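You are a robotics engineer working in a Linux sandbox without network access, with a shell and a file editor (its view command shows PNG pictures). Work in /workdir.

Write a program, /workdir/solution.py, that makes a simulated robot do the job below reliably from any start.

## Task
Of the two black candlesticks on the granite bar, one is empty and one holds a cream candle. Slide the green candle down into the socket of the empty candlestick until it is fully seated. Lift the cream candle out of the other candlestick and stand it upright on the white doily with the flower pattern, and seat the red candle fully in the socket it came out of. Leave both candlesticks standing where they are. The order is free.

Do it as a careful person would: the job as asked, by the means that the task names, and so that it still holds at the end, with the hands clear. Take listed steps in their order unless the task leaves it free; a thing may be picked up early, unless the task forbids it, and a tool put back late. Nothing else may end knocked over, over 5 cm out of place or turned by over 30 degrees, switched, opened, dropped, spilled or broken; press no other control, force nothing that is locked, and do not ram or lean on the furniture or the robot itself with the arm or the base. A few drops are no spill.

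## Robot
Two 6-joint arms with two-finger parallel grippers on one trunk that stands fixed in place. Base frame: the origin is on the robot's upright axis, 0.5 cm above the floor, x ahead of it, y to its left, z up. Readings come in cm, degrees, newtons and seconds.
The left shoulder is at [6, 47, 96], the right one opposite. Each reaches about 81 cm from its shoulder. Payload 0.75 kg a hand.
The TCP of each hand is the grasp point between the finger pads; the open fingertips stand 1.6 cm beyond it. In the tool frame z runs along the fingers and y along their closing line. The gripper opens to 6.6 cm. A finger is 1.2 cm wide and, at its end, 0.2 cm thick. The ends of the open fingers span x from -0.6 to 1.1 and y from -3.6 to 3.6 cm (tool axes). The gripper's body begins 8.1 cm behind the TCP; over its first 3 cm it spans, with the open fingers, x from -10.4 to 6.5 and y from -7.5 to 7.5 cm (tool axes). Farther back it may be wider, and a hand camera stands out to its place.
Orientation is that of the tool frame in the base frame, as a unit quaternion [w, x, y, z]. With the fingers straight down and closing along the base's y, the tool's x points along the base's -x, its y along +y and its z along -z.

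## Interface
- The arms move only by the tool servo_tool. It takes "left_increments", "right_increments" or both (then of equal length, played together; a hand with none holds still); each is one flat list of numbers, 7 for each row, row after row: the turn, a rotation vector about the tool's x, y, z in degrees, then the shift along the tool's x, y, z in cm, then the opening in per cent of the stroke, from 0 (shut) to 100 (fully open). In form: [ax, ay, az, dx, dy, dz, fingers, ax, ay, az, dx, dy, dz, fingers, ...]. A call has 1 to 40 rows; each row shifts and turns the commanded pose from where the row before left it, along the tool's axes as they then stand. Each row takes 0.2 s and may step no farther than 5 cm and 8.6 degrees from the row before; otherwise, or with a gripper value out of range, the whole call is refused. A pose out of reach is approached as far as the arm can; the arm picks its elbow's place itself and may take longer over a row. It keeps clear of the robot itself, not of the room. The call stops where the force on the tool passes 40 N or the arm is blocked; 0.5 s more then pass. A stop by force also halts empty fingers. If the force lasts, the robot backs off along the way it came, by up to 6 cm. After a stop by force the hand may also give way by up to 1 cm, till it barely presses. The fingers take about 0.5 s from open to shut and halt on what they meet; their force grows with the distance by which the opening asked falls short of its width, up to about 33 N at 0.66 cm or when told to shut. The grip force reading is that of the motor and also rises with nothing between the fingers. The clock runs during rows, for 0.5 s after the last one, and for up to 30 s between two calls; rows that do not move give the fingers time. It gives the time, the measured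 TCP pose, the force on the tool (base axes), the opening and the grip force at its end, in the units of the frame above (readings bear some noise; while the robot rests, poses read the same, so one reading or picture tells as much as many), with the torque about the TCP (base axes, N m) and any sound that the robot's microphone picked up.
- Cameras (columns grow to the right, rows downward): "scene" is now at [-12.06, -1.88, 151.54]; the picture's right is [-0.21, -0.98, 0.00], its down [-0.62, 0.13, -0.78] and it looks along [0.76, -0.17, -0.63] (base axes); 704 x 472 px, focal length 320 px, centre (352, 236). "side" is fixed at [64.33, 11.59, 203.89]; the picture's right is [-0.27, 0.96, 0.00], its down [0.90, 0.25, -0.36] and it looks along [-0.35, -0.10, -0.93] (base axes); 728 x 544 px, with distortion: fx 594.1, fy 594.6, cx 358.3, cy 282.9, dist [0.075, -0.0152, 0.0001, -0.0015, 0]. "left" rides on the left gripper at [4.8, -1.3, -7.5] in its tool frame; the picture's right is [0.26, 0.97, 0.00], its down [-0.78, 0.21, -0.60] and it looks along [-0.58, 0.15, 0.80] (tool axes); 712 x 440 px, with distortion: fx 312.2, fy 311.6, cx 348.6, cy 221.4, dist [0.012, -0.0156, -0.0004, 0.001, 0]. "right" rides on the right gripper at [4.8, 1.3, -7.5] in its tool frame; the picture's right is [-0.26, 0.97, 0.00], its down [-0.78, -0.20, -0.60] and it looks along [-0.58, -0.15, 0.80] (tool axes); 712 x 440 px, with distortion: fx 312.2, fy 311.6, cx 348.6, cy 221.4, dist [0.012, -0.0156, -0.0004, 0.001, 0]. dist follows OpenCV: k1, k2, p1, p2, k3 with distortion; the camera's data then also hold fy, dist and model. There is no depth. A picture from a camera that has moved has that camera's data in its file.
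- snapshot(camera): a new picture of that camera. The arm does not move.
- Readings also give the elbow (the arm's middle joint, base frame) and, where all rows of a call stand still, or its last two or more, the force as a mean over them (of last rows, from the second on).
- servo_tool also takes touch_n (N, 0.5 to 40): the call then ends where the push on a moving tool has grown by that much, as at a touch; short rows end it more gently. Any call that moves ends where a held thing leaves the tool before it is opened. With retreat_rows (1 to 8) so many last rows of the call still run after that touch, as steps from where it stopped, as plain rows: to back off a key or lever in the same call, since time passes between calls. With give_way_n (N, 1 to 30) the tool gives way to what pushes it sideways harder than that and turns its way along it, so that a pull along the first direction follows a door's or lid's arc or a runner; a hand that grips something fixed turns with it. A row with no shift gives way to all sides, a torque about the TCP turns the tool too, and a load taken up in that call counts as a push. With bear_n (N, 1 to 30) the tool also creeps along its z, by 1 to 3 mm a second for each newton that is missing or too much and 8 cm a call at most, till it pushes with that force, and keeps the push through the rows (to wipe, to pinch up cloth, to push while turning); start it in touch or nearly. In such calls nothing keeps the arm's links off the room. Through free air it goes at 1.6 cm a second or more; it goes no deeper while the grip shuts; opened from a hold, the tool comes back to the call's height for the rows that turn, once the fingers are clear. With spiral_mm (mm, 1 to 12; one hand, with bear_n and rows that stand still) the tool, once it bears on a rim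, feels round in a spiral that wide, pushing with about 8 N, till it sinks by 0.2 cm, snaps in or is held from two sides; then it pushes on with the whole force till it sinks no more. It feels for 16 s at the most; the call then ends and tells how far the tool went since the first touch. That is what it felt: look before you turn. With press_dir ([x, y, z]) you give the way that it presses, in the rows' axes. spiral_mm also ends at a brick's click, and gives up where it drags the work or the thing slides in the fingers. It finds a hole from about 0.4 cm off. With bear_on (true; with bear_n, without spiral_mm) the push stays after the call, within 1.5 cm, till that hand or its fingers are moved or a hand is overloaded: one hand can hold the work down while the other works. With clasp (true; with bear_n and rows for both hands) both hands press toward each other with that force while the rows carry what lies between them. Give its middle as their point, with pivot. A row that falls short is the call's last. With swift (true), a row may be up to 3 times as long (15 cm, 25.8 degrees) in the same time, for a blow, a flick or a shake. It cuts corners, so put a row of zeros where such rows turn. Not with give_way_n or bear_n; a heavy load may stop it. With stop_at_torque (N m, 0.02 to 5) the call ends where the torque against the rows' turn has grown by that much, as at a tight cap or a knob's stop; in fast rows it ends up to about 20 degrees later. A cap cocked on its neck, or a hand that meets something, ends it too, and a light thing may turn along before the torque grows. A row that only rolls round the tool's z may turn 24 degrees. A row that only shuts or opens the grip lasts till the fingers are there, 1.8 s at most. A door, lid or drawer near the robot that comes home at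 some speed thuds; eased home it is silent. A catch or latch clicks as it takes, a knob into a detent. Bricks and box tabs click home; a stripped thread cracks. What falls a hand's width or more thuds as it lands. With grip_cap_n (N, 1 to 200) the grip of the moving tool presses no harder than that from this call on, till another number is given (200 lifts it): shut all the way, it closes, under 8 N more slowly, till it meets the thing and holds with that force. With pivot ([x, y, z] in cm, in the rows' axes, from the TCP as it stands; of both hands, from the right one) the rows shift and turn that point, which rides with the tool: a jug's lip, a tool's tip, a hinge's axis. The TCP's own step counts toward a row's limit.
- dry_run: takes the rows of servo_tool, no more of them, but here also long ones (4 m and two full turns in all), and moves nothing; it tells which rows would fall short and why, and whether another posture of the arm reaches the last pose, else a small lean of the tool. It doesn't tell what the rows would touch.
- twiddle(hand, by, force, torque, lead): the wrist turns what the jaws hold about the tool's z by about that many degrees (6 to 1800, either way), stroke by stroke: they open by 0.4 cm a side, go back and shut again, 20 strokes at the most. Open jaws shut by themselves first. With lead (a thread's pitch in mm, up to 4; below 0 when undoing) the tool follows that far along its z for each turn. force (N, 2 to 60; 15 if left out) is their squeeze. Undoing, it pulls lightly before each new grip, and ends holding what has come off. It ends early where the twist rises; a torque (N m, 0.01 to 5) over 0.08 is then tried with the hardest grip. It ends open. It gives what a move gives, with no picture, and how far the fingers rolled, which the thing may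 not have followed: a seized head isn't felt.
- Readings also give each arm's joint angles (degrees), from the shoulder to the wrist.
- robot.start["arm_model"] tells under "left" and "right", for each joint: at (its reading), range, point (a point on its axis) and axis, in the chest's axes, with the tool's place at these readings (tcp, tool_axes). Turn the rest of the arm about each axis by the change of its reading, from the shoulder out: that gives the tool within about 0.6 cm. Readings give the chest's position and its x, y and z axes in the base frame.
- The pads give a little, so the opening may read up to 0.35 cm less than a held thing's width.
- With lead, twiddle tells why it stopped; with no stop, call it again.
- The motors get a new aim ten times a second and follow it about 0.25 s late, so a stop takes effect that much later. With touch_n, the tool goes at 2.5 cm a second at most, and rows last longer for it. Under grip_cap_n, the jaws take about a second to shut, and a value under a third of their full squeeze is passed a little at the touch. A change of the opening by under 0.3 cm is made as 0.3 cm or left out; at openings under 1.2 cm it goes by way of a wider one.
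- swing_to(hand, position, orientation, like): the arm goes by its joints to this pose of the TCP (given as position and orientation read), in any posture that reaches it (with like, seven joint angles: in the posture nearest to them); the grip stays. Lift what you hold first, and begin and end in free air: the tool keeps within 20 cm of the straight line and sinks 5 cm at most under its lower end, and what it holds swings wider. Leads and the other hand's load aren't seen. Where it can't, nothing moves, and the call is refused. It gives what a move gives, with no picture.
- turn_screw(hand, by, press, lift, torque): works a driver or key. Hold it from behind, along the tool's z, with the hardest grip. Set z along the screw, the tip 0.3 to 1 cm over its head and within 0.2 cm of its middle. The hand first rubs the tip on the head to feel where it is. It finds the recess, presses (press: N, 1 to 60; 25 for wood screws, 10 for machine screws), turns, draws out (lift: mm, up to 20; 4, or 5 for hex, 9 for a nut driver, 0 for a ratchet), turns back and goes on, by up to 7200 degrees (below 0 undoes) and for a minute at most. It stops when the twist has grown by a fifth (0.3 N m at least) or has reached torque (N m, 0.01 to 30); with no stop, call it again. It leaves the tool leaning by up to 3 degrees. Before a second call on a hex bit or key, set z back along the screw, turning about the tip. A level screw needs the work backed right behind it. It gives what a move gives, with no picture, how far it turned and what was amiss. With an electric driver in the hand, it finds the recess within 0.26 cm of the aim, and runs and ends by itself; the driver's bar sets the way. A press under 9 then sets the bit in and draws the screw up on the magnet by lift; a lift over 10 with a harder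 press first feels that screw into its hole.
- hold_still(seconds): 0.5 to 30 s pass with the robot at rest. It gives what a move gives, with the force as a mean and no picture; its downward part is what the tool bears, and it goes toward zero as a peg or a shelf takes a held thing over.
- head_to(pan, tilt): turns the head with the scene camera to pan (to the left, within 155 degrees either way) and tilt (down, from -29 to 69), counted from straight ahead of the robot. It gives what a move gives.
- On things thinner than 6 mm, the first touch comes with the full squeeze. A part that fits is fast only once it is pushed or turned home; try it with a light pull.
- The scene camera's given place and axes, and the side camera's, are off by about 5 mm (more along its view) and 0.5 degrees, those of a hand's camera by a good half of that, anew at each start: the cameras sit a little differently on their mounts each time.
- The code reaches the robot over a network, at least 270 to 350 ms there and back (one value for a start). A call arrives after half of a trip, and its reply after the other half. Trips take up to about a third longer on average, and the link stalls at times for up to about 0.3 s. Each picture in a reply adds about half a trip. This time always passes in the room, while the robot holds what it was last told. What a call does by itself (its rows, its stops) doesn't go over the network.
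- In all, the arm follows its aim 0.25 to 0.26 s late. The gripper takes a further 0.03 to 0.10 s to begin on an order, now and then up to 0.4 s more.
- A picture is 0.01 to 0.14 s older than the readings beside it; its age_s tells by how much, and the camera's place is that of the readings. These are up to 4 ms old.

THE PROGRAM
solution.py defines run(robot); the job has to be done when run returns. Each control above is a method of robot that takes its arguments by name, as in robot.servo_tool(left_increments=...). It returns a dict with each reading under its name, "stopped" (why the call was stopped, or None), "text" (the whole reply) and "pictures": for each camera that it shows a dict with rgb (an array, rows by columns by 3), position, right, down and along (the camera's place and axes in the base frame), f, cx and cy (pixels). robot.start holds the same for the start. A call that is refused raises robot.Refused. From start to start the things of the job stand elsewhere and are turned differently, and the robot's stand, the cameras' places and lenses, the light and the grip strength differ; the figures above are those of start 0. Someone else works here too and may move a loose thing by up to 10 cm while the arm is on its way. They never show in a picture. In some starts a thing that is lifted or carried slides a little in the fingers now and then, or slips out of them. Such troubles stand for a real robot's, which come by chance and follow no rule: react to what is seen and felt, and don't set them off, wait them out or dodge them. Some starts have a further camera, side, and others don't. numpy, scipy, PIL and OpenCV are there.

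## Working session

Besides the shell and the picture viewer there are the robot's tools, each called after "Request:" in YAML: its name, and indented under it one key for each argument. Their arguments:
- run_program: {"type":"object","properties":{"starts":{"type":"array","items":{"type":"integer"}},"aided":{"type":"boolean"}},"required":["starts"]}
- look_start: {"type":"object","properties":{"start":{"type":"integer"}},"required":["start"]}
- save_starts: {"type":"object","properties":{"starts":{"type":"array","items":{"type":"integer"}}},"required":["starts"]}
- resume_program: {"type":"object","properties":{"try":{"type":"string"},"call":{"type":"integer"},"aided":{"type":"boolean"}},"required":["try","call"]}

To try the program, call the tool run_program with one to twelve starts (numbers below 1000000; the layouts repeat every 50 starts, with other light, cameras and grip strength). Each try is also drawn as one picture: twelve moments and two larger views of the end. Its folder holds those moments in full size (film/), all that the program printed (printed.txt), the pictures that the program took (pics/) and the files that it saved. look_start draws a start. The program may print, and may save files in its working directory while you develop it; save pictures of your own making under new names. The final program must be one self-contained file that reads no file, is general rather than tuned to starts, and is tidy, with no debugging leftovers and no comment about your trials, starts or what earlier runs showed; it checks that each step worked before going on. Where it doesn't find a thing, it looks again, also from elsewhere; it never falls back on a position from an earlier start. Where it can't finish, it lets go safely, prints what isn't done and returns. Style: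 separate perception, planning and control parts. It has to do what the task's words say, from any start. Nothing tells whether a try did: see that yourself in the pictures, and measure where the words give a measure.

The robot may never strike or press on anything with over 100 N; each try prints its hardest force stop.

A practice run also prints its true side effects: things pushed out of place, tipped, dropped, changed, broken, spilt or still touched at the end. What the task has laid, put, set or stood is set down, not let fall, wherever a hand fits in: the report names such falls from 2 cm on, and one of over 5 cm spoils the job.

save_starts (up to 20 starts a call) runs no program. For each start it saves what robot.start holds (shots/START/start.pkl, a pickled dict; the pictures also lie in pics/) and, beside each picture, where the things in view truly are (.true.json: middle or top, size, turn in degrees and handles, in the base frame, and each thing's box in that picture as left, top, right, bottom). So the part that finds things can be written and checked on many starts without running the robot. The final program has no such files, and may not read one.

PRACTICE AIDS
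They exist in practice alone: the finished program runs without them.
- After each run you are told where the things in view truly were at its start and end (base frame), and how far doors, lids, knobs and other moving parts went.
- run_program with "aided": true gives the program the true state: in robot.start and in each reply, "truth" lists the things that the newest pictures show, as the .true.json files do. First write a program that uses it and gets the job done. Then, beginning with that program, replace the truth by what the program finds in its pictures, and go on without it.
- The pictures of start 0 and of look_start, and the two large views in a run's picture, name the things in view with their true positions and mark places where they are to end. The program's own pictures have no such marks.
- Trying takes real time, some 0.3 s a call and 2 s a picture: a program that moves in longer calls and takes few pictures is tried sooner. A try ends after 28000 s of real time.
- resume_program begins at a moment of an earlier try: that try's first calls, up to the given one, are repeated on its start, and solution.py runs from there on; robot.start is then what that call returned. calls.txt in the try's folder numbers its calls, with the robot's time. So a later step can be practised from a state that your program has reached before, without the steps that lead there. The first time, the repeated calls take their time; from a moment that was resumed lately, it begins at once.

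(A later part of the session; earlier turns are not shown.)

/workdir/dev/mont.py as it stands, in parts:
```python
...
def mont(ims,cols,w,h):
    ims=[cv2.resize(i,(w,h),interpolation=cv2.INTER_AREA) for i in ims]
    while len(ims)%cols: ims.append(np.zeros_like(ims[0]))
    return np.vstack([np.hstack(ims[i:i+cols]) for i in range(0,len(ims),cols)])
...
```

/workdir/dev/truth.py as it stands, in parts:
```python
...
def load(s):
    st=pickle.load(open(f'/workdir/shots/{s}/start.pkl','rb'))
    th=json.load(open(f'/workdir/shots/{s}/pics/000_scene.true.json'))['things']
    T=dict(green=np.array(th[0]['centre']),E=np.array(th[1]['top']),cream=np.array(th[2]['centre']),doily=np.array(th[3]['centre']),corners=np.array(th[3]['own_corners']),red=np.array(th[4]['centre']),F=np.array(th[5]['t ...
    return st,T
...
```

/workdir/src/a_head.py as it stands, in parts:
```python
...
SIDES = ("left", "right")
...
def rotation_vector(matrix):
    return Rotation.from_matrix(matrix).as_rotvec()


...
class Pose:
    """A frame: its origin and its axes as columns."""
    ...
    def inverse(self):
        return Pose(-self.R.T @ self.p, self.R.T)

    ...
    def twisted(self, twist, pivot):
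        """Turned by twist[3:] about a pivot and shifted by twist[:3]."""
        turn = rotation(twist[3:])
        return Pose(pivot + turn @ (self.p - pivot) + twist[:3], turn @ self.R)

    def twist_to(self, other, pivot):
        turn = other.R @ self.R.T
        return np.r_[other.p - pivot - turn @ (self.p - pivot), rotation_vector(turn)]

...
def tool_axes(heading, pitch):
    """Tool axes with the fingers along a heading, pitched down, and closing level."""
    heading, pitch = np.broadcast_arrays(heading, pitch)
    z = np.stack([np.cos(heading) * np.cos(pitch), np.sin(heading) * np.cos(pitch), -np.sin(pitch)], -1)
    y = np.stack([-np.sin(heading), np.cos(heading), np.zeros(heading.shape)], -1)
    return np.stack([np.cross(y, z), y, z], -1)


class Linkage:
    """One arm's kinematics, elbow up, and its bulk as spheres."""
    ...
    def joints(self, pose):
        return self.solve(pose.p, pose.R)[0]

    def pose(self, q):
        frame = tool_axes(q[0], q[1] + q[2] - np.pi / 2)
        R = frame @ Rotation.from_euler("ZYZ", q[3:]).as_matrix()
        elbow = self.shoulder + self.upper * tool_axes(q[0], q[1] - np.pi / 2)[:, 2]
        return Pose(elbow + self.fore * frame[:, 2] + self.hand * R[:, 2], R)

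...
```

```bash
cd /workdir && ls runs/006_start7 | head -50 | tr '\n' ' '; cut -c1-200 runs/006_start7/dev.txt; cat > dev/ov.py <<'E'
import sys,glob,cv2,os,numpy as np; sys.path.insert(0,'/workdir/dev'); from mont import mont
d=sys.argv[1]; idx=eval('np.r_[%s]'%sys.argv[2]); ims=[]
for i in idx:
    for f in sorted(glob.glob('%s/o%03d_*.jpg'%(d,i))):
        im=cv2.imread(f); cv2.putText(im,os.path.basename(f)[1:-4],(10,30),0,1,(0,255,0),2); ims.append(im)
c=int(sys.argv[3]) if len(sys.argv)>3 else 3
cv2.imwrite('/workdir/dev/m.png',mont(ims,c,1440//c,890//c))
E
python3 dev/ov.py runs/006_start7 1,2,6,7,9,14:20 4
```

```text
calls.txt dev.txt film film.png log.pkl o000_sc.jpg o001_le.jpg o001_sc.jpg o002_le.jpg o003_ri.jpg o003_sc.jpg o004_ri.jpg o005_ri.jpg o006_ri.jpg o007_ri.jpg o008_ri.jpg o008_sc.jpg o009_ri.jpg o010_ri.jpg o011_ri.jpg o012_ri.jpg o013_ri.jpg o014_ri.jpg o015_ri.jpg o016_ri.jpg o017_ri.jpg o018_ri.jpg o019_ri.jpg pics printed.txt solution.py LOOK 0 call 0 t=0 gr/sc 0.78, gr/sc 0.73, gr/sc 0.75, fi/sc 0.58, fi/sc 0.57, fi/sc 0.18, se/sc 0.58, se/sc 0.17, se/sc 0.57, re/sc 0.72, re/sc 0.72, re/sc 0.69
     err fi[-0.97 -0.08  0.71] se[-1.27 -0.04  0.71] gr[-1.1  -0.04  0.72] cr[-0.97 -0.08  0.66] tilt 0/0 re[-1.06 -0.09  0.72]
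PLAN green left cost 0.03 [-85.  42.] [-30.  42.] [ 54.83  19.16 112.11]
   route risk 0.30
   move 1 l 19 to [ 28.11  23.25 102.28] off [0.01 0.21 0.03] short [ 0.21  0.39 -0.16 -1.19  0.03  0.99] -++--+ band [0.3 2.1 0.8 0.2 0.3 0.2] F9
LOOK 1 call 3 t=8 fi/le 0.53, fi/sc 0.67, se/le 0.60, se/sc 0.60, gr/le 0.80, gr/sc 0.84, cr/sc 0.75, re/le 0.64, re/sc 0.76
     err fi[-1.   -0.11  0.61] se[-1.28 -0.    0.61] gr[-1.11 -0.09  0.64] cr[-0.95 -0.09  0.62] tilt 0/0 re[-1.   -0.14  0.64]
     seated cream [0.04 0.01 0.06]
   route risk 0.30
   move 4 l 26 to [27.34 13.68 96.81] off [ 0.23  0.1  -0.06] short [-0.22 -0.08  0.02 -0.11  0.27 -0.15] -++--+ band [0.3 2.1 0.8 0.2 0.3 0.2] F8
LOOK 2 call 5 t=17 fi/le 0.62, gr/le 0.00, gr/le 0.77, cr/le 0.00
     err fi[-0.95 -0.03  0.29] se[-1.16  0.12  0.29] gr[-1.1   0.14  0.31] cr[-0.88 -0.01  0.32] tilt 0/0 re[-0.96 -0.06  0.31]
   grip False 6.6
   move 7 l 1 to [27.83 14.16 96.67] off [ 0.   -0.   -0.01] short [ 0.   -0.01 -0.01  0.03  0.01 -0.04] -++--+ band [0.3 2.1 0.8 0.2 0.3 0.2] F7
## the green candle has been moved
   route risk 0.00
   move 10 l 26 to [ 27.  38. 126.] off [-0.35 -0.43  0.13] short [ 0.71  0.28 -0.04  0.7  -0.03 -0.59] ++-++- band [0.3 2.1 0.8 0.2 0.3 0.2] F17
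   grip False 6.6
PLAN cream right cost 0.18 [56. 46.] [28. 46.] [ 66.88 -14.78  86.65]
   route risk 0.30
   move 14 r 21 to [ 31.78 -17.51 121.47] off [-0.2   0.08 -0.09] short [-0.67  0.26 -0.51  0.75  0.29 -0.64] ++-+-- band [0.3 2.1 0.8 0.2 0.3 0.2] F16
LOOK 3 call 16 t=38 fi/ri 0.51, fi/sc 0.66, se/ri 0.55, se/sc 0.59, re/ri 0.56, re/sc 0.77, cr/ri 0.68, cr/sc 0.76
     err fi[-0.9   0.04  0.28] se[-1.12  0.2   0.27] cr[-0.82  0.05  0.26] tilt 0/0 re[-0.95  0.09  0.31]
     seated cream [ 0.08 -0.01  0.04]
   route risk 0.30
   move 17 r 26 to [ 33.17  -6.93 122.09] off [ 0.13 -0.02 -0.12] short [ 0.11 -0.37  0.45  0.11 -0.56  0.3 ] -+-+-- band [0.3 2.1 0.8 0.2 0.3 0.2] F18
LOOK 4 call 18 t=47 se/ri 0.50, cr/ri 0.79, fi/ri 0.50
     err fi[-0.86  0.    0.29] se[-1.06  0.17  0.28] cr[-0.82  0.    0.28] tilt 1/0 re[-0.9   0.06  0.32]
     seated cream [0.06 0.01 0.04]
   move 19 r 1 to [ 34.91  -4.39 118.87] off [ 0.01 -0.17 -0.04] short [ 0.06  0.3  -0.46  0.17  0.14 -0.02] ++++-+ band [0.36 2.1  0.34 0.2  0.3  0.18] F7
LOOK 5 call 20 t=50 se/ri 0.49, cr/ri 0.75, fi/ri 0.59
     err fi[-0.83  0.03  0.28] se[-1.03  0.19  0.27] cr[-0.83 -0.    0.27] tilt 1/0 re[-0.86  0.09  0.31]
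     seated cream [0.04 0.02 0.03]
   move 21 r 1 to [ 35.29  -3.83 118.13] off [-0.   -0.01 -0.27] short [ 0.1  -0.06 -0.3  -0.28  0.01  0.2 ] ++-+-+ band [0.36 2.1  0.64 0.2  0.3  0.18] F16
   move 22 r 1 to [ 35.29  -3.83 118.13] off [ 0.   -0.02  0.07] short [ 0.08  0.22 -0.29 -0.19  0.4   0.17] +----+ band [0.36 1.88 0.64 0.39 0.3  0.18] F10
   move 23 r 1 to [ 36.73  -1.71 115.47] off [ 0.02 -0.07  0.14] short [ 0.01  0.01  0.3   0.16 -0.36 -0.13] ++---+ band [0.36 1.89 0.64 0.39 0.3  0.18] F18
   move 24 r 1 to [ 36.73  -1.71 115.47] off [-0.03  0.11  0.13] short [-0.   -0.15  0.41 -0.28 -0.17  0.24] ++++-- band [0.36 1.89 1.06 0.11 0.3  0.06] F7
   move 25 r 1 to [ 36.73  -1.71 115.47] off [0.06 0.13 0.13] short [ 0.03 -0.15  0.31 -0.16  0.18  0.18] +-+--+ band [0.36 2.04 1.06 0.27 0.3  0.24] F20
   move 26 r 1 to [ 36.73  -1.71 115.47] off [ 0.05 -0.04 -0.42] short [-0.1  -0.1  -0.48  0.54  0.14 -0.74] +-+-++ band [0.36 2.04 1.06 0.27 0.44 0.24] F21
   move 27 r 1 to [ 36.73  -1.71 115.47] off [ 0.03 -0.05  0.31] short [ 0.06 -0.01  0.57 -0.01 -0.46  0.13] ---++- band [0.3  2.04 0.49 0.26 0.44 0.11] F8
LOOK 6 call 28 t=62 cr/ri 0.74, fi/ri 0.62
     err fi[-0.8   0.07  0.25] se[-1.    0.24  0.25] cr[-0.81  0.04  0.24] tilt 1/0 re[-0.82  0.13  0.28]
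     seated cream [0.01 0.   0.04]
   move 29 r 1 to [ 36.76  -1.66 115.45] off [-0.02  0.13  0.  ] short [ 0.05  0.13 -0.44 -0.48  0.86  0.51] +-++-+ band [0.35 2.04 0.05 0.26 0.42 0.61] F23
   grip True 5.27
   move 31 r 1 to [ 36.7   -1.53 116.16] off [-0.03 -0.12 -0.52] short [ 0.01  0.08 -0.84  0.12  0.15 -0.1 ] ++-+++ band [0.35 2.12 0.89 0.26 0.58 0.61] F19
   move 32 r 1 to [ 36.7   -1.53 117.46] off [0.03 0.1  0.12] short [-0.09 -0.44  0.94  0.18 -0.69 -0.31] ++-+++ band [0.35 2.12 0.89 0.26 0.58 0.61] F23
   move 33 r 1 to [ 36.7   -1.53 119.46] off [-0.15  0.11 -0.22] short [-0.19  0.29 -0.96 -0.01  0.84  0.67] ++-++- band [0.35 2.12 0.89 0.26 0.58 0.06] F25
LOOK 7 call 34 t=71 cr/ri 0.71, fi/ri 0.40
     err fi[-0.79  0.07  0.24] se[-1.    0.25  0.24] cr[-0.83  0.02  0.24] tilt 1/1 re[-0.81  0.14  0.28]
     held [0.07 0.18 3.75] pitch 45.6 roll -0.2 [array([-0.2 ,  0.15,  3.85])]
   route risk 0.76
   move 36 r 26 to [ 67.02 -14.65  94.4 ] off [ 0.37 -0.51  0.34] short [ 0.54 -0.17  1.03 -0.13 -0.95  0.11] -+--++ band [0.35 2.12 0.89 0.26 0.58 0.06] F28
LOOK 8 call 38 t=84 cr/ri 0.51, fi/sc 0.66, se/sc 0.59, re/sc 0.76
     err fi[-0.78  0.07  0.25] se[-0.97  0.25  0.25] cr[-0.83  0.61  0.25] tilt 0/0 re[-0.79  0.14  0.28]
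     held [0.06 0.17 3.75] pitch 45.8 roll -0.0 []
   move 39 r 1 to [ 67.01 -14.65  92.91] off [ 0.01 -0.01  0.01] short [ 0.04  0.14 -0.38 -0.15  0.53  0.11] +++--+ band [0.39 2.12 0.51 0.26 0.05 0.06] F5
   move 40 r 1 to [ 67.01 -14.65  91.81] off [ 0.06  0.04 -0.08] short [-0.04 -0.11 -0.08  0.21  0.44 -0.23] +++--+ band [0.39 2.12 0.51 0.26 0.05 0.06] F6
   move 41 r 1 to [ 67.07 -14.61  91.33] off [ 0.02  0.04 -0.03] short [ 0.03 -0.11  0.14 -0.29 -0.01  0.32] +++--+ band [0.39 2.12 0.51 0.26 0.05 0.06] F6
   move 42 r 1 to [ 67.07 -14.61  90.93] off [ 0.01  0.04 -0.07] short [ 0.01 -0.1   0.05 -0.23  0.07  0.25] +++--+ band [0.39 2.12 0.51 0.26 0.05 0.06] F6
   move 43 r 1 to [ 67.07 -14.61  90.53] off [ 0.03  0.08 -0.04] short [-0.07 -0.19  0.28  0.18 -0.1  -0.23] +++--+ band [0.39 2.12 0.51 0.26 0.05 0.06] F5
   move 44 r 1 to [ 67.07 -14.61  90.13] off [-0.    0.06  0.11] short [-0.05 -0.17  0.7  -0.   -0.89 -0.11] ++++-- band [0.39 2.12 0.51 0.26 0.05 0.06] F8
   move 45 r 1 to [ 67.07 -14.61  89.73] off [0.1  0.11 0.47] short [-0.04  0.01  0.84 -0.   -0.73 -0.09] ++++-- band [0.39 2.12 0.51 0.26 0.05 0.06] F11
   grip False 6.56
   move 47 r 1 to [ 61.58 -17.47  96.62] off [-0.03  0.28 -0.28] short [-0.27 -0.4   0.16  0.24  0.16 -0.48] +-+++- band [0.39 2.12 0.51 0.26 0.05 0.06] F22
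LOOK 9 call 48 t=102 cr/ri 0.44
     err fi[-0.76  0.11  0.26] se[-0.97  0.31  0.26] cr[-0.7   0.68  0.28] re[-0.77  0.19  0.29]
PLAN red right cost 0.03 [62. 46.] [56. 46.] [ 36.74  -1.69 111.66]
   route risk 0.30
   move 49 r 26 to [ 47.3  -17.93  96.92] off [ 0.18 -0.17  0.51] short [ 0.22  0.53  0.03 -0.01  0.2   0.18] ++++-- band [0.39 2.12 0.51 0.26 0.05 0.06] F5
LOOK 10 call 50 t=110 se/ri 0.67, re/ri 0.68, cr/ri 0.49, fi/ri 0.57
     err fi[-0.64  0.27  0.11] se[-0.88  0.52  0.11] cr[-0.59  0.55  0.13] re[-0.61  0.41  0.14]
   move 51 r 1 to [ 48.93 -14.95  93.53] off [-0.26 -0.2   0.04] short [ 0.13  0.54 -0.81 -0.65  0.03  0.63] ++-+-- band [0.39 2.12 1.32 0.26 0.05 0.06] F13
   move 52 r 1 to [ 48.93 -14.95  93.53] off [ 0.13  0.07 -0.07] short [ 0.09 -0.32  0.25 -0.57 -0.04  0.63] ++---+ band [0.39 2.12 1.32 0.84 0.05 0.68] F15
LOOK 11 call 53 t=115 re/ri 0.67, se/ri 0.69, cr/ri 0.57, fi/ri 0.29
     err fi[-0.64  0.26  0.09] se[-0.88  0.51  0.08] cr[-0.59  0.54  0.09] re[-0.61  0.41  0.12]
   move 54 r 1 to [ 49.25 -14.34  92.79] off [-0.2   0.17  0.11] short [-0.29  0.11  0.27  1.11 -0.49 -1.99] ++-+-+ band [0.39 2.12 1.32 1.94 0.05 0.68] F14
   move 55 r 1 to [ 49.25 -14.34  92.79] off [-0.15 -0.24 -0.28] short [ 0.13  0.13 -0.73 -0.43  0.3   0.86] -+++-- band [0.26 2.12 0.59 1.94 0.05 0.17] F7
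   move 56 r 1 to [ 49.25 -14.34  92.79] off [-0.04 -0.29 -0.39] short [ 0.05 -0.09 -0.27  1.24  0.17  0.66] ++--++ band [0.31 2.12 0.85 0.71 0.23 0.84] F15
   move 57 r 1 to [ 49.25 -14.34  92.79] off [-0.04  0.04 -0.11] short [-0.1  -0.06 -0.15 -0.21  0.26 -0.03] +--+++ band [0.31 2.18 0.85 0.5  0.23 0.84] F7
   move 58 r 1 to [ 50.45 -12.07  90.13] off [ 0.12 -0.02 -0.04] short [ 0.09 -0.16  0.14 -0.17  0.04  0.85] ++-+-- band [0.31 2.02 0.85 0.5  0.19 0.02] F15
LOOK 12 call 59 t=124 re/ri 0.64, se/ri 0.80, cr/ri 0.52
     err fi[-0.65  0.26  0.1 ] se[-0.9   0.5   0.08] cr[-0.59  0.55  0.09] re[-0.63  0.4   0.14]
   grip True 5.25
   move 61 r 1 to [ 50.62 -12.02  90.77] off [-0.13 -0.01 -0.67] short [-0.03 -0.64 -0.09 -0.14 -0.05  0.71] +---++ band [0.31 2.66 0.85 0.64 0.14 0.73] F11
   move 62 r 1 to [ 50.62 -12.02  92.07] off [-0.06  0.04  0.02] short [-0.1  -0.03  0.31  0.99 -0.44 -1.26] +---++ band [0.31 2.66 0.85 0.64 0.14 0.73] F11
   move 63 r 1 to [ 50.62 -12.02  94.07] off [-0.08  0.02  0.01] short [ 0.    0.06 -0.13 -0.36 -0.06  0.44] +---++ band [0.31 2.66 0.85 0.64 0.14 0.73] F11
LOOK 13 call 64 t=132 re/ri 0.70, cr/ri 0.53, se/ri 0.80
     err fi[-0.65  0.26  0.08] se[-0.9   0.5   0.06] cr[-0.62  0.55  0.08] re[-0.59  0.48  0.05] tilt 0/0
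     held [0.1  0.25 3.67] pitch 45.7 roll 0.6 []
   route risk 0.00
   move 65 r 26 to [ 41.35 -11.84 120.29] off [-0.08  0.3  -0.14] short [-0.3  -0.2  -0.05 -0.09  0.3   0.09] ++--++ band [0.31 2.66 0.85 0.64 0.14 0.73] F21
LOOK 14 call 66 t=140 re/ri 0.63, se/ri 0.77, fi/ri 0.63
     err fi[-0.67  0.26  0.05] se[-0.9   0.49  0.02] cr[-0.63  0.54  0.04] re[-0.62  0.38  0.08] tilt 1/1
     held [0.1  0.24 3.66] pitch 45.7 roll 0.7 []
   move 67 r 1 to [ 36.96  -1.31 118.31] off [ 0.16  0.08 -0.18] short [ 0.17 -0.75  1.05 -0.24 -0.96  0.38] ++--++ band [0.31 2.66 0.85 0.64 0.14 0.73] F25
LOOK 15 call 68 t=144 re/ri 0.68, fi/ri 0.39
     err fi[-0.66  0.27  0.05] se[-0.9   0.5   0.02] cr[-0.63  0.55  0.04] re[-0.64  0.32  0.11] tilt 0/1
     held [0.11 0.27 3.67] pitch 46.1 roll 0.4 [array([0.12, 0.03, 3.01])]
   move 69 r 1 to [ 36.98  -1.28 117.12] off [-0.22 -0.22  0.28] short [-0.25  0.74 -0.63  0.58  0.17 -0.33] +-+--+ band [0.31 1.92 0.22 0.64 0.03 0.73] F25
   move 70 r 1 to [ 36.98  -1.28 117.12] off [-0.1  -0.26  0.26] short [ 0.38  0.75 -0.74 -0.98  0.38  0.8 ] -+-++- band [0.07 2.67 0.96 0.34 0.41 0.07] F12
   move 71 r 1 to [ 36.98  -1.28 117.12] off [ 0.14 -0.03 -0.2 ] short [ 0.21 -0.09 -0.21 -0.21  0.18  0.01] ++--++ band [0.28 2.67 0.96 0.55 0.41 0.08] F24
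   move 72 r 1 to [ 36.98  -1.28 117.12] off [-0.08  0.14  0.11] short [-0.41 -0.15  0.37  0.83 -0.12 -0.69] +---++ band [0.28 2.82 0.96 0.55 0.41 0.08] F9
   move 73 r 1 to [ 36.98  -1.28 117.12] off [-0.2   0.06 -0.1 ] short [-0.02  0.27 -0.63 -0.58  0.48  0.17] --++-- band [0.3  2.82 0.33 0.03 0.07 0.08] F26
LOOK 16 call 74 t=152 re/ri 0.65, fi/ri 0.51
     err fi[-0.67  0.28  0.05] se[-0.9   0.51  0.02] cr[-0.63  0.55  0.04] re[-0.66  0.25  0.09] tilt 1/1
     held [0.09 0.25 3.66] pitch 45.7 roll 0.5 [array([-0.22,  0.07,  1.89])]
   move 75 r 1 to [ 36.95  -1.29 117.11] off [ 0.12 -0.13  0.  ] short [ 0.27  0.09 -0.12 -0.28  0.02  0.07] --+--+ band [0.3  2.82 0.33 0.31 0.07 0.15] F26
   move 76 r 1 to [ 36.95  -1.29 117.11] off [ 0.06  0.07 -0.48] short [ 0.04 -0.39 -0.07 -0.12 -0.17  0.08] ++---+ band [0.34 2.43 0.4  0.31 0.07 0.15] F15
   move 77 r 1 to [ 36.95  -1.29 117.11] off [-0.06  0.04  0.05] short [-0.09  0.14 -0.23  0.05  0.33  0.26] +----+ band [0.34 2.28 0.4  0.31 0.07 0.15] F10
LOOK 17 call 78 t=156 re/ri 0.67, fi/ri 0.53
     err fi[-0.66  0.28  0.04] se[-0.9   0.51  0.02] cr[-0.63  0.56  0.04] re[-0.73  0.31  0.04] tilt 0/0
     held [0.09 0.26 3.67] pitch 45.9 roll 0.6 [array([-0.05,  0.05,  2.05])]
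   move 79 r 1 to [ 36.95  -1.27 115.91] off [0.01 0.15 0.17] short [-0.   -0.21  0.53 -0.25 -0.09  0.35] +-+--+ band [0.34 2.28 0.94 0.31 0.07 0.15] F23
   move 80 r 1 to [ 36.95  -1.27 115.91] off [ 0.04 -0.01 -0.12] short [ 0.06  0.02 -0.25 -0.07  0.21 -0.19] +-+--+ band [0.34 2.28 0.94 0.31 0.07 0.15] F25
   move 81 r 1 to [ 36.99  -1.28 115.39] off [-0.07 -0.08  0.02] short [-0.02  0.23 -0.28  0.04  0.05 -0.06] +-+--+ band [0.34 2.28 0.94 0.31 0.07 0.15] F20
   move 82 r 1 to [ 36.99  -1.28 114.99] off [-0.05 -0.07  0.17] short [-0.07  0.24 -0.09  0.23  0.04 -0.19] +-+--+ band [0.34 2.28 0.94 0.31 0.07 0.15] F24
   move 83 r 1 to [ 36.99  -1.28 114.59] off [-0.15 -0.12  0.57] short [-0.02  0.56  0.05 -0.12 -0.03  0.15] +-++-- band [0.34 2.28 0.94 0.31 0.07 0.15] F11
LOOK 18 call 84 t=166 fi/ri 0.58, re/ri 0.67
     err fi[-0.66  0.28  0.04] se[-0.9   0.52  0.01] cr[-0.63  0.56  0.04] re[-0.65  0.29  0.06] tilt 0/0
     held [0.08 0.24 3.66] pitch 45.6 roll 0.6 [array([-0.09, -0.08,  0.07])]
   grip False 6.56
   move 86 r 1 to [ 33.26  -6.6  121.58] off [-0.35  0.04  0.63] short [-0.38  0.32  0.56  0.03 -0.22 -0.27] +--++- band [0.34 2.28 0.94 0.31 0.07 0.15] F8
LOOK 19 call 87 t=172 se/ri 0.58, re/ri 0.72, fi/ri 0.51
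     err fi[-0.66  0.29  0.05] se[-0.89  0.53  0.02] cr[-0.63  0.57  0.05] re[-0.6   0.33  0.03] tilt 1/0
     seated red [-0.02 -0.05  0.03]
   route risk 0.02
   move 88 r 26 to [ 27. -38. 126.] off [-0.22  0.13  0.03] short [-0.02  0.81 -0.78 -0.47  0.79 -0.01] -+-++- band [0.34 2.28 0.94 0.31 0.07 0.15] F17
## end t=180 cpu=19
```

View /workdir/dev/m.png

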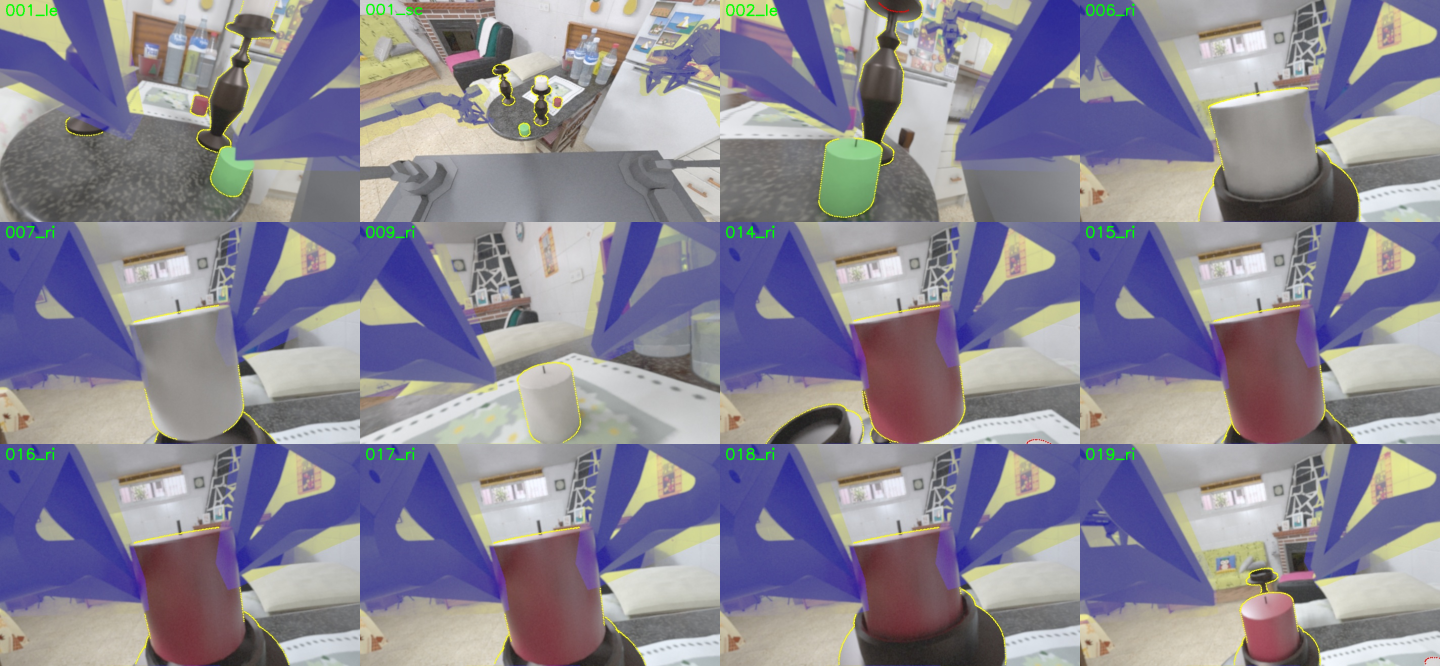

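```bash
cd /workdir && cat src/a_head.py > solution.py && cat >> solution.py <<'E'
def run(robot):
    import pickle
    def read(r,h):
        q=r[h+'_orientation']; return Pose(np.array(r[h+'_position']),Rotation.from_quat(q[1:]+q[:1]).as_matrix())
    L={h:Linkage(h,robot.start) for h in SIDES}; cmd={h:read(robot.start,h) for h in SIDES}; log=[]
    def send(A):
        k={}
        for h in SIDES:
            rows=[]
            for P in A[h]:
                c=cmd[h].inverse()@P; cmd[h]=P; rows+=[*np.degrees(rotation_vector(c.R)),*c.p,100]
            k[h+'_increments']=[float(x) for x in rows]
        return robot.servo_tool(**k)
    T={'left':Pose(np.array([58,25,124.]),tool_axes(-.4,.65)),'right':Pose(np.array([33,-15,125.]),tool_axes(.9,.8))}
    send({h:[cmd[h].twisted(cmd[h].twist_to(T[h],cmd[h].p)*(k+1)/25,cmd[h].p) for k in range(25)] for h in SIDES})
    q0={h:L[h].joints(T[h]) for h in SIDES}
    def go(tag,vals):
        r=send({h:[L[h].pose(q0[h]+np.radians(v)*np.array([1,1,-1,1,1,1])) for v in vals] for h in SIDES})
        log.append((tag,vals[-1],{h:np.degrees(L[h].joints(read(r,h))-q0[h])*[1,1,-1,1,1,1] for h in SIDES},r['stopped']))
    for v in np.r_[0:2.4:.15,2.4:-2.4:-.15,-2.4:.6:.15]: go('slow',[v])
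    for v in np.r_[.5:3:.5,3:-4:-.5,-4:0:.5]: go('half',[v])
    for v in np.r_[0:6:1.5,6:-7.5:-1.5,-7.5:.1:1.5]: go('big',[v])
    for a in (1,2):
      for v in np.r_[0:1.1:.25,.75:-1.1:-.25]: go('dither%d'%a,[v+a*(-1)**k*(1-k/12) for k in range(13)])
    for k in range(3): go('rest',[-1.]*10)
    pickle.dump(log,open('id.pkl','wb'))
E
```

```text
(no output)
```

Request:
run_program:
  starts: [7]
  aided: true

```text
start 7: the program crashed; ended at 179 s after 129 calls; force stops 0; side effects: none; picture: runs/007_start7/film.png
truly, at the start (base frame, cm): votive candle middle [29.0, 7.1, 89.0], turned 92.0 degrees; candlestick socket top [56.1, 19.2, 111.4], turned -90.0 degrees; votive candle middle [37.5, -1.8, 114.2], turned 51.0 degrees; lace doily middle [65.6, -12.2, 86.3], its own corners [[41.2, -9.2, 86.3], [69.3, -35.1, 86.4], [88.9, -15.3, 86.3], [60.9, 10.6, 86.3]], 100% lying open; votive candle middle [51.0, -12.6, 89.0], turned -47.0 degrees; candlestick socket top [37.5, -1.8, 111.4], turned 51.0 degrees; round magnet middle [50.2, -66.3, 121.5], turned -137.0 degrees; flower magnet middle [44.5, -71.9, 116.3], turned -137.0 degrees; souvenir magnet middle [55.4, -61.7, 117.0], turned -137.0 degrees; village magnet middle [56.1, -61.0, 126.6], turned -137.0 degrees; round magnet middle [50.1, -66.3, 132.1], turned -137.0 degrees; flower magnet middle [44.5, -71.9, 131.1], turned -137.0 degrees; village magnet middle [62.0, -55.5, 121.8], turned -137.0 degrees; village magnet middle [55.4, -61.7, 133.7], turned -137.0 degrees; village magnet middle [60.9, -56.3, 131.0], turned -137.0 degrees; freezer door middle [46.5, -74.1, 137.9], turned to 0.0 degrees (shut 0.0, open 110.0)
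truly, at the end (base frame, cm): votive candle middle [29.0, 7.1, 89.0], turned 92.0 degrees; candlestick socket top [56.1, 19.2, 111.4], turned -90.0 degrees; votive candle middle [37.5, -1.8, 114.2], turned 51.0 degrees; lace doily middle [65.6, -12.2, 86.3], its own corners [[41.2, -9.2, 86.3], [69.3, -35.1, 86.4], [88.9, -15.3, 86.3], [60.9, 10.6, 86.3]], 100% lying open; votive candle middle [51.0, -12.6, 89.0], turned -47.0 degrees; candlestick socket top [37.5, -1.8, 111.4], turned 51.0 degrees; candlestick middle [56.1, 19.2, 99.5], turned -90.0 degrees; candlestick middle [37.5, -1.8, 99.5], turned 51.0 degrees
truly, parts that move: freezer door turns from 0 (shut) to 110 (open) degrees: 0 at the start, 0 to 0 on the way, 0 at the end
Traceback (most recent call last):
  File "solution.py", line 170, in run
    for v in np.r_[0:1.1:.25,.75:-1.1:-.25]: go('dither%d'%a,[v+a*(-1)**k*(1-k/12) for k in range(13)])
                                             ~~^^^^^^^^^^^^^^^^^^^^^^^^^^^^^^^^^^^^^^^^^^^^^^^^^^^^^^^^
  File "solution.py", line 164, in go
    r=send({h:[L[h].pose(q0[h]+np.radians(v)*np.array([1,1,-1,1,1,1])) for v in vals] for h in SIDES})
  File "solution.py", line 159, in send
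    return robot.servo_tool(**k)
           ~~~~~~~~~~~~~~~~^^^^^
Refused: row 2 steps farther than a row can; nothing moved
```

```bash
cd /workdir && cat > dev/idp.py <<'E'
import pickle,sys,cv2,numpy as np
log=pickle.load(open(sys.argv[1]+'/id.pkl','rb')); W=1400; H=200
im=np.full((H*5,W,3),255,np.uint8); X=lambda k:int(5+k*(W-10)/len(log))
for j in range(5):
    Y=lambda v:int(H*j+H/2-v*(36 if j==1 else 60))
    for y in(-1,0,1): cv2.line(im,(0,Y(y)),(W,Y(y)),(200,200,200))
    for f,c in((lambda l:l[1]/5,(0,160,0)),(lambda l:l[1]-l[2]['left'][j],(0,0,255)),(lambda l:l[1]-l[2]['right'][j],(255,0,0))):
        cv2.polylines(im,[np.array([(X(k),Y(f(l))) for k,l in enumerate(log)])],False,c,1,cv2.LINE_AA)
for k,l in enumerate(log):
    if k==0 or l[0]!=log[k-1][0]: cv2.line(im,(X(k),0),(X(k),H*5),(0,0,0)); cv2.putText(im,l[0],(X(k)+3,12),0,.5,(0,0,0))
print([l[3] for l in log if l[3]]); cv2.imwrite('/workdir/dev/m.png',im)
E
python3 dev/idp.py runs/007_start7
```

```text
Traceback (most recent call last):
  File "/workdir/dev/idp.py", line 2, in <module>
    log=pickle.load(open(sys.argv[1]+'/id.pkl','rb')); W=1400; H=200
                    ~~~~^^^^^^^^^^^^^^^^^^^^^^^^^^^^
FileNotFoundError: [Errno 2] No such file or directory: 'runs/007_start7/id.pkl'
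```

View /workdir/dev/m.png

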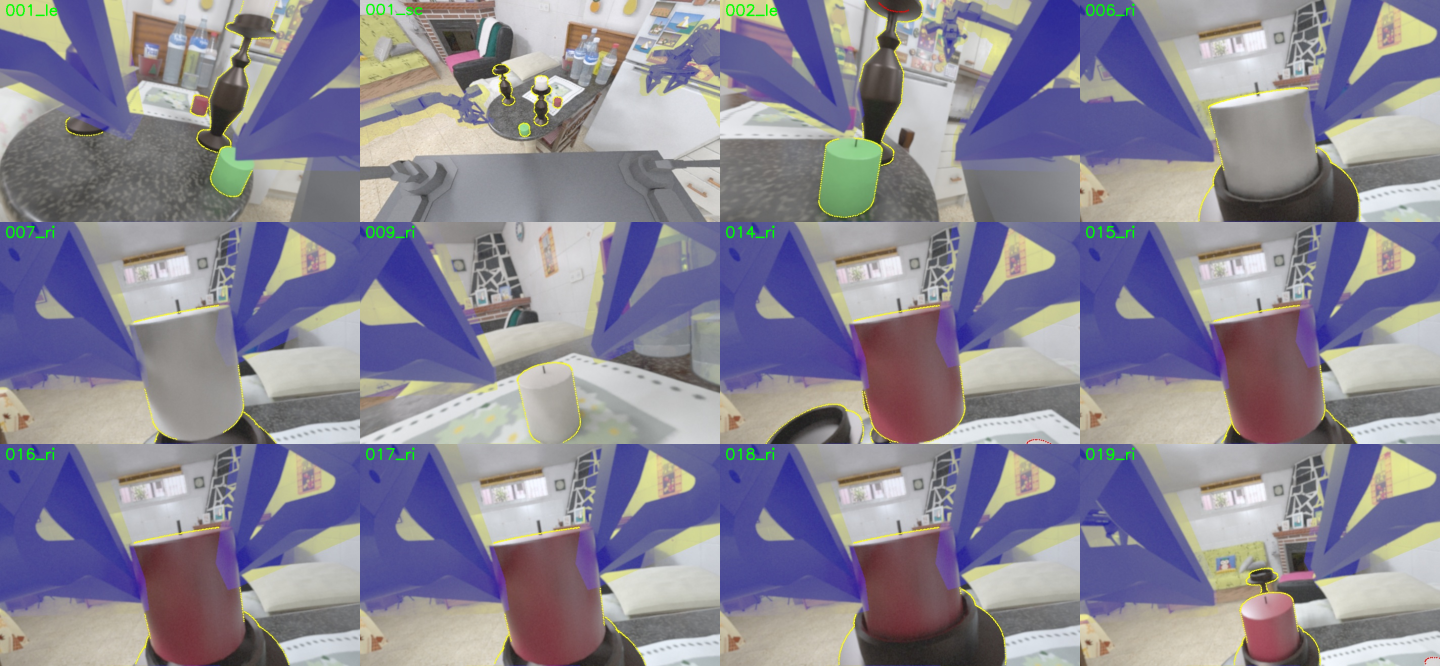

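```bash
cd /workdir && sed -i "s/for a in (1,2):/for a in (.4,.9):/; s/'dither%d'%a/'dither%.1f'%a/; s/,r\['stopped'\]))/,r['stopped'],{k:v for k,v in r.items() if k!='truth'})); pickle.dump(log,open('id.pkl','wb'))/" solution.py
```

```text
(no output)
```

Request:
run_program:
  starts: [7]
  aided: true

```text
start 7: the program ran to its end; ended at 235 s after 144 calls; force stops 0; side effects: none; picture: runs/008_start7/film.png
truly, at the start (base frame, cm): votive candle middle [29.0, 7.1, 89.0], turned 92.0 degrees; candlestick socket top [56.1, 19.2, 111.4], turned -90.0 degrees; votive candle middle [37.5, -1.8, 114.2], turned 51.0 degrees; lace doily middle [65.6, -12.2, 86.3], its own corners [[41.2, -9.2, 86.3], [69.3, -35.1, 86.4], [88.9, -15.3, 86.3], [60.9, 10.6, 86.3]], 100% lying open; votive candle middle [51.0, -12.6, 89.0], turned -47.0 degrees; candlestick socket top [37.5, -1.8, 111.4], turned 51.0 degrees; round magnet middle [50.2, -66.3, 121.5], turned -137.0 degrees; flower magnet middle [44.5, -71.9, 116.3], turned -137.0 degrees; souvenir magnet middle [55.4, -61.7, 117.0], turned -137.0 degrees; village magnet middle [56.1, -61.0, 126.6], turned -137.0 degrees; round magnet middle [50.1, -66.3, 132.1], turned -137.0 degrees; flower magnet middle [44.5, -71.9, 131.1], turned -137.0 degrees; village magnet middle [62.0, -55.5, 121.8], turned -137.0 degrees; village magnet middle [55.4, -61.7, 133.7], turned -137.0 degrees; village magnet middle [60.9, -56.3, 131.0], turned -137.0 degrees; freezer door middle [46.5, -74.1, 137.9], turned to 0.0 degrees (shut 0.0, open 110.0)
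truly, at the end (base frame, cm): votive candle middle [29.0, 7.1, 89.0], turned 92.0 degrees; candlestick socket top [56.1, 19.2, 111.4], turned -90.0 degrees; votive candle middle [37.5, -1.8, 114.2], turned 51.0 degrees; lace doily middle [65.6, -12.2, 86.3], its own corners [[41.2, -9.2, 86.3], [69.3, -35.1, 86.4], [88.9, -15.3, 86.3], [60.9, 10.6, 86.3]], 100% lying open; votive candle middle [51.0, -12.6, 89.0], turned -47.0 degrees; candlestick socket top [37.5, -1.8, 111.4], turned 51.0 degrees; candlestick middle [56.1, 19.2, 99.5], turned -90.0 degrees; candlestick middle [37.5, -1.8, 99.5], turned 51.0 degrees
truly, parts that move: freezer door turns from 0 (shut) to 110 (open) degrees: 0 at the start, 0 to 0 on the way, 0 at the end
```

```bash
cd /workdir && python3 dev/idp.py runs/008_start7; python3 -c "
import pickle,numpy as np
log=pickle.load(open('runs/008_start7/id.pkl','rb'))
for l in log[:16]+log[-4:]: print('%.2f'%l[1],l[2]['right'].round(2),l[4]['right_joint angles'],l[4]['right_position'],l[4]['right_orientation'])"
```

```text
[]
0.00 [ 0.53 -0.27 -0.65 -0.91  0.37  0.9 ] [49.5, -9.9, 0.0, 75.2, 1.0, 71.5, -1.7] [32.77, -15.13, 124.63] [0.334, -0.401, 0.838, 0.158]
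0.15 [ 0.66 -0.24 -0.63 -0.92 -0.    0.7 ] [49.6, -9.9, 0.0, 75.1, 1.0, 71.1, -1.9] [32.77, -14.99, 124.72] [0.337, -0.403, 0.836, 0.159]
0.30 [ 0.81  0.19 -0.18 -0.6   0.26  0.65] [49.8, -9.5, 0.0, 74.6, 1.3, 71.5, -1.9] [32.71, -14.73, 124.67] [0.334, -0.405, 0.836, 0.161]
0.45 [ 0.96  0.21 -0.13 -0.62  0.39  0.68] [49.9, -9.4, 0.0, 74.6, 1.4, 71.5, -1.9] [32.62, -14.68, 124.65] [0.333, -0.406, 0.836, 0.161]
0.60 [ 1.2   0.5   0.27 -0.58  0.78  0.99] [50.2, -9.2, 0.0, 74.3, 1.3, 71.9, -1.6] [32.51, -14.51, 124.63] [0.33, -0.406, 0.837, 0.162]
0.75 [ 1.49  0.68  0.29 -0.7   0.75  1.15] [50.5, -9.0, 0.0, 74.2, 1.2, 71.9, -1.3] [32.44, -14.33, 124.53] [0.329, -0.407, 0.837, 0.162]
0.90 [1.42 0.73 0.48 0.1  0.95 0.87] [50.4, -9.0, 0.0, 74.1, 2.0, 71.9, -1.6] [32.26, -14.21, 124.58] [0.326, -0.409, 0.836, 0.167]
1.05 [ 1.48  0.86  0.66 -0.01  1.25  1.09] [50.4, -8.9, 0.0, 73.9, 2.0, 72.3, -1.5] [32.25, -14.21, 124.54] [0.324, -0.408, 0.837, 0.166]
1.20 [1.6  0.84 0.63 0.15 1.26 1.22] [50.6, -8.8, 0.0, 73.9, 2.0, 72.3, -1.3] [32.13, -14.13, 124.54] [0.323, -0.408, 0.837, 0.168]
1.35 [1.71 0.87 0.63 0.18 1.13 1.6 ] [50.7, -8.8, 0.0, 73.9, 2.1, 72.2, -0.9] [32.09, -14.04, 124.55] [0.323, -0.406, 0.838, 0.17]
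1.50 [1.84 0.92 0.66 0.57 1.33 1.37] [50.8, -8.8, 0.0, 73.9, 2.4, 72.4, -1.0] [31.9, -13.92, 124.49] [0.32, -0.409, 0.837, 0.172]
1.65 [2.   1.3  0.91 0.62 1.49 1.76] [51.0, -8.4, 0.0, 73.7, 2.4, 72.5, -0.7] [31.89, -13.71, 124.35] [0.317, -0.408, 0.839, 0.173]
1.80 [2.12 1.71 1.42 0.7  2.   1.96] [51.1, -8.1, 0.0, 73.2, 2.7, 73.0, -0.6] [31.85, -13.57, 124.29] [0.313, -0.408, 0.84, 0.173]
1.95 [2.37 1.74 1.4  1.08 1.85 1.95] [51.3, -7.9, 0.0, 73.1, 3.1, 73.0, -0.6] [31.64, -13.34, 124.29] [0.312, -0.41, 0.839, 0.177]
2.10 [2.6  1.8  1.41 1.22 1.9  2.19] [51.6, -7.9, 0.0, 73.1, 3.1, 73.0, -0.3] [31.48, -13.2, 124.25] [0.31, -0.41, 0.839, 0.179]
2.25 [2.72 2.16 1.89 1.12 2.36 2.49] [51.7, -7.6, 0.0, 72.7, 3.1, 73.4, -0.1] [31.48, -13.1, 124.21] [0.307, -0.409, 0.84, 0.178]
-1.00 [ 0.08  0.1  -1.39 -2.19 -1.21 -0.11] [49.1, -9.6, 0.0, 76.0, -0.2, 69.8, -2.7] [33.7, -15.2, 124.21] [0.344, -0.404, 0.835, 0.145]
-1.00 [ 0.08  0.1  -1.39 -2.19 -1.21 -0.11] [49.1, -9.6, 0.0, 76.0, -0.2, 69.9, -2.7] [33.7, -15.2, 124.21] [0.344, -0.404, 0.835, 0.145]
-1.00 [ 0.08  0.1  -1.39 -2.19 -1.21 -0.11] [49.1, -9.6, 0.0, 76.0, -0.2, 69.9, -2.7] [33.7, -15.2, 124.21] [0.344, -0.404, 0.835, 0.145]
-1.00 [ 0.08  0.1  -1.39 -2.19 -1.21 -0.11] [49.1, -9.6, 0.0, 76.0, -0.2, 69.9, -2.7] [33.7, -15.2, 124.21] [0.344, -0.404, 0.835, 0.145]
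```

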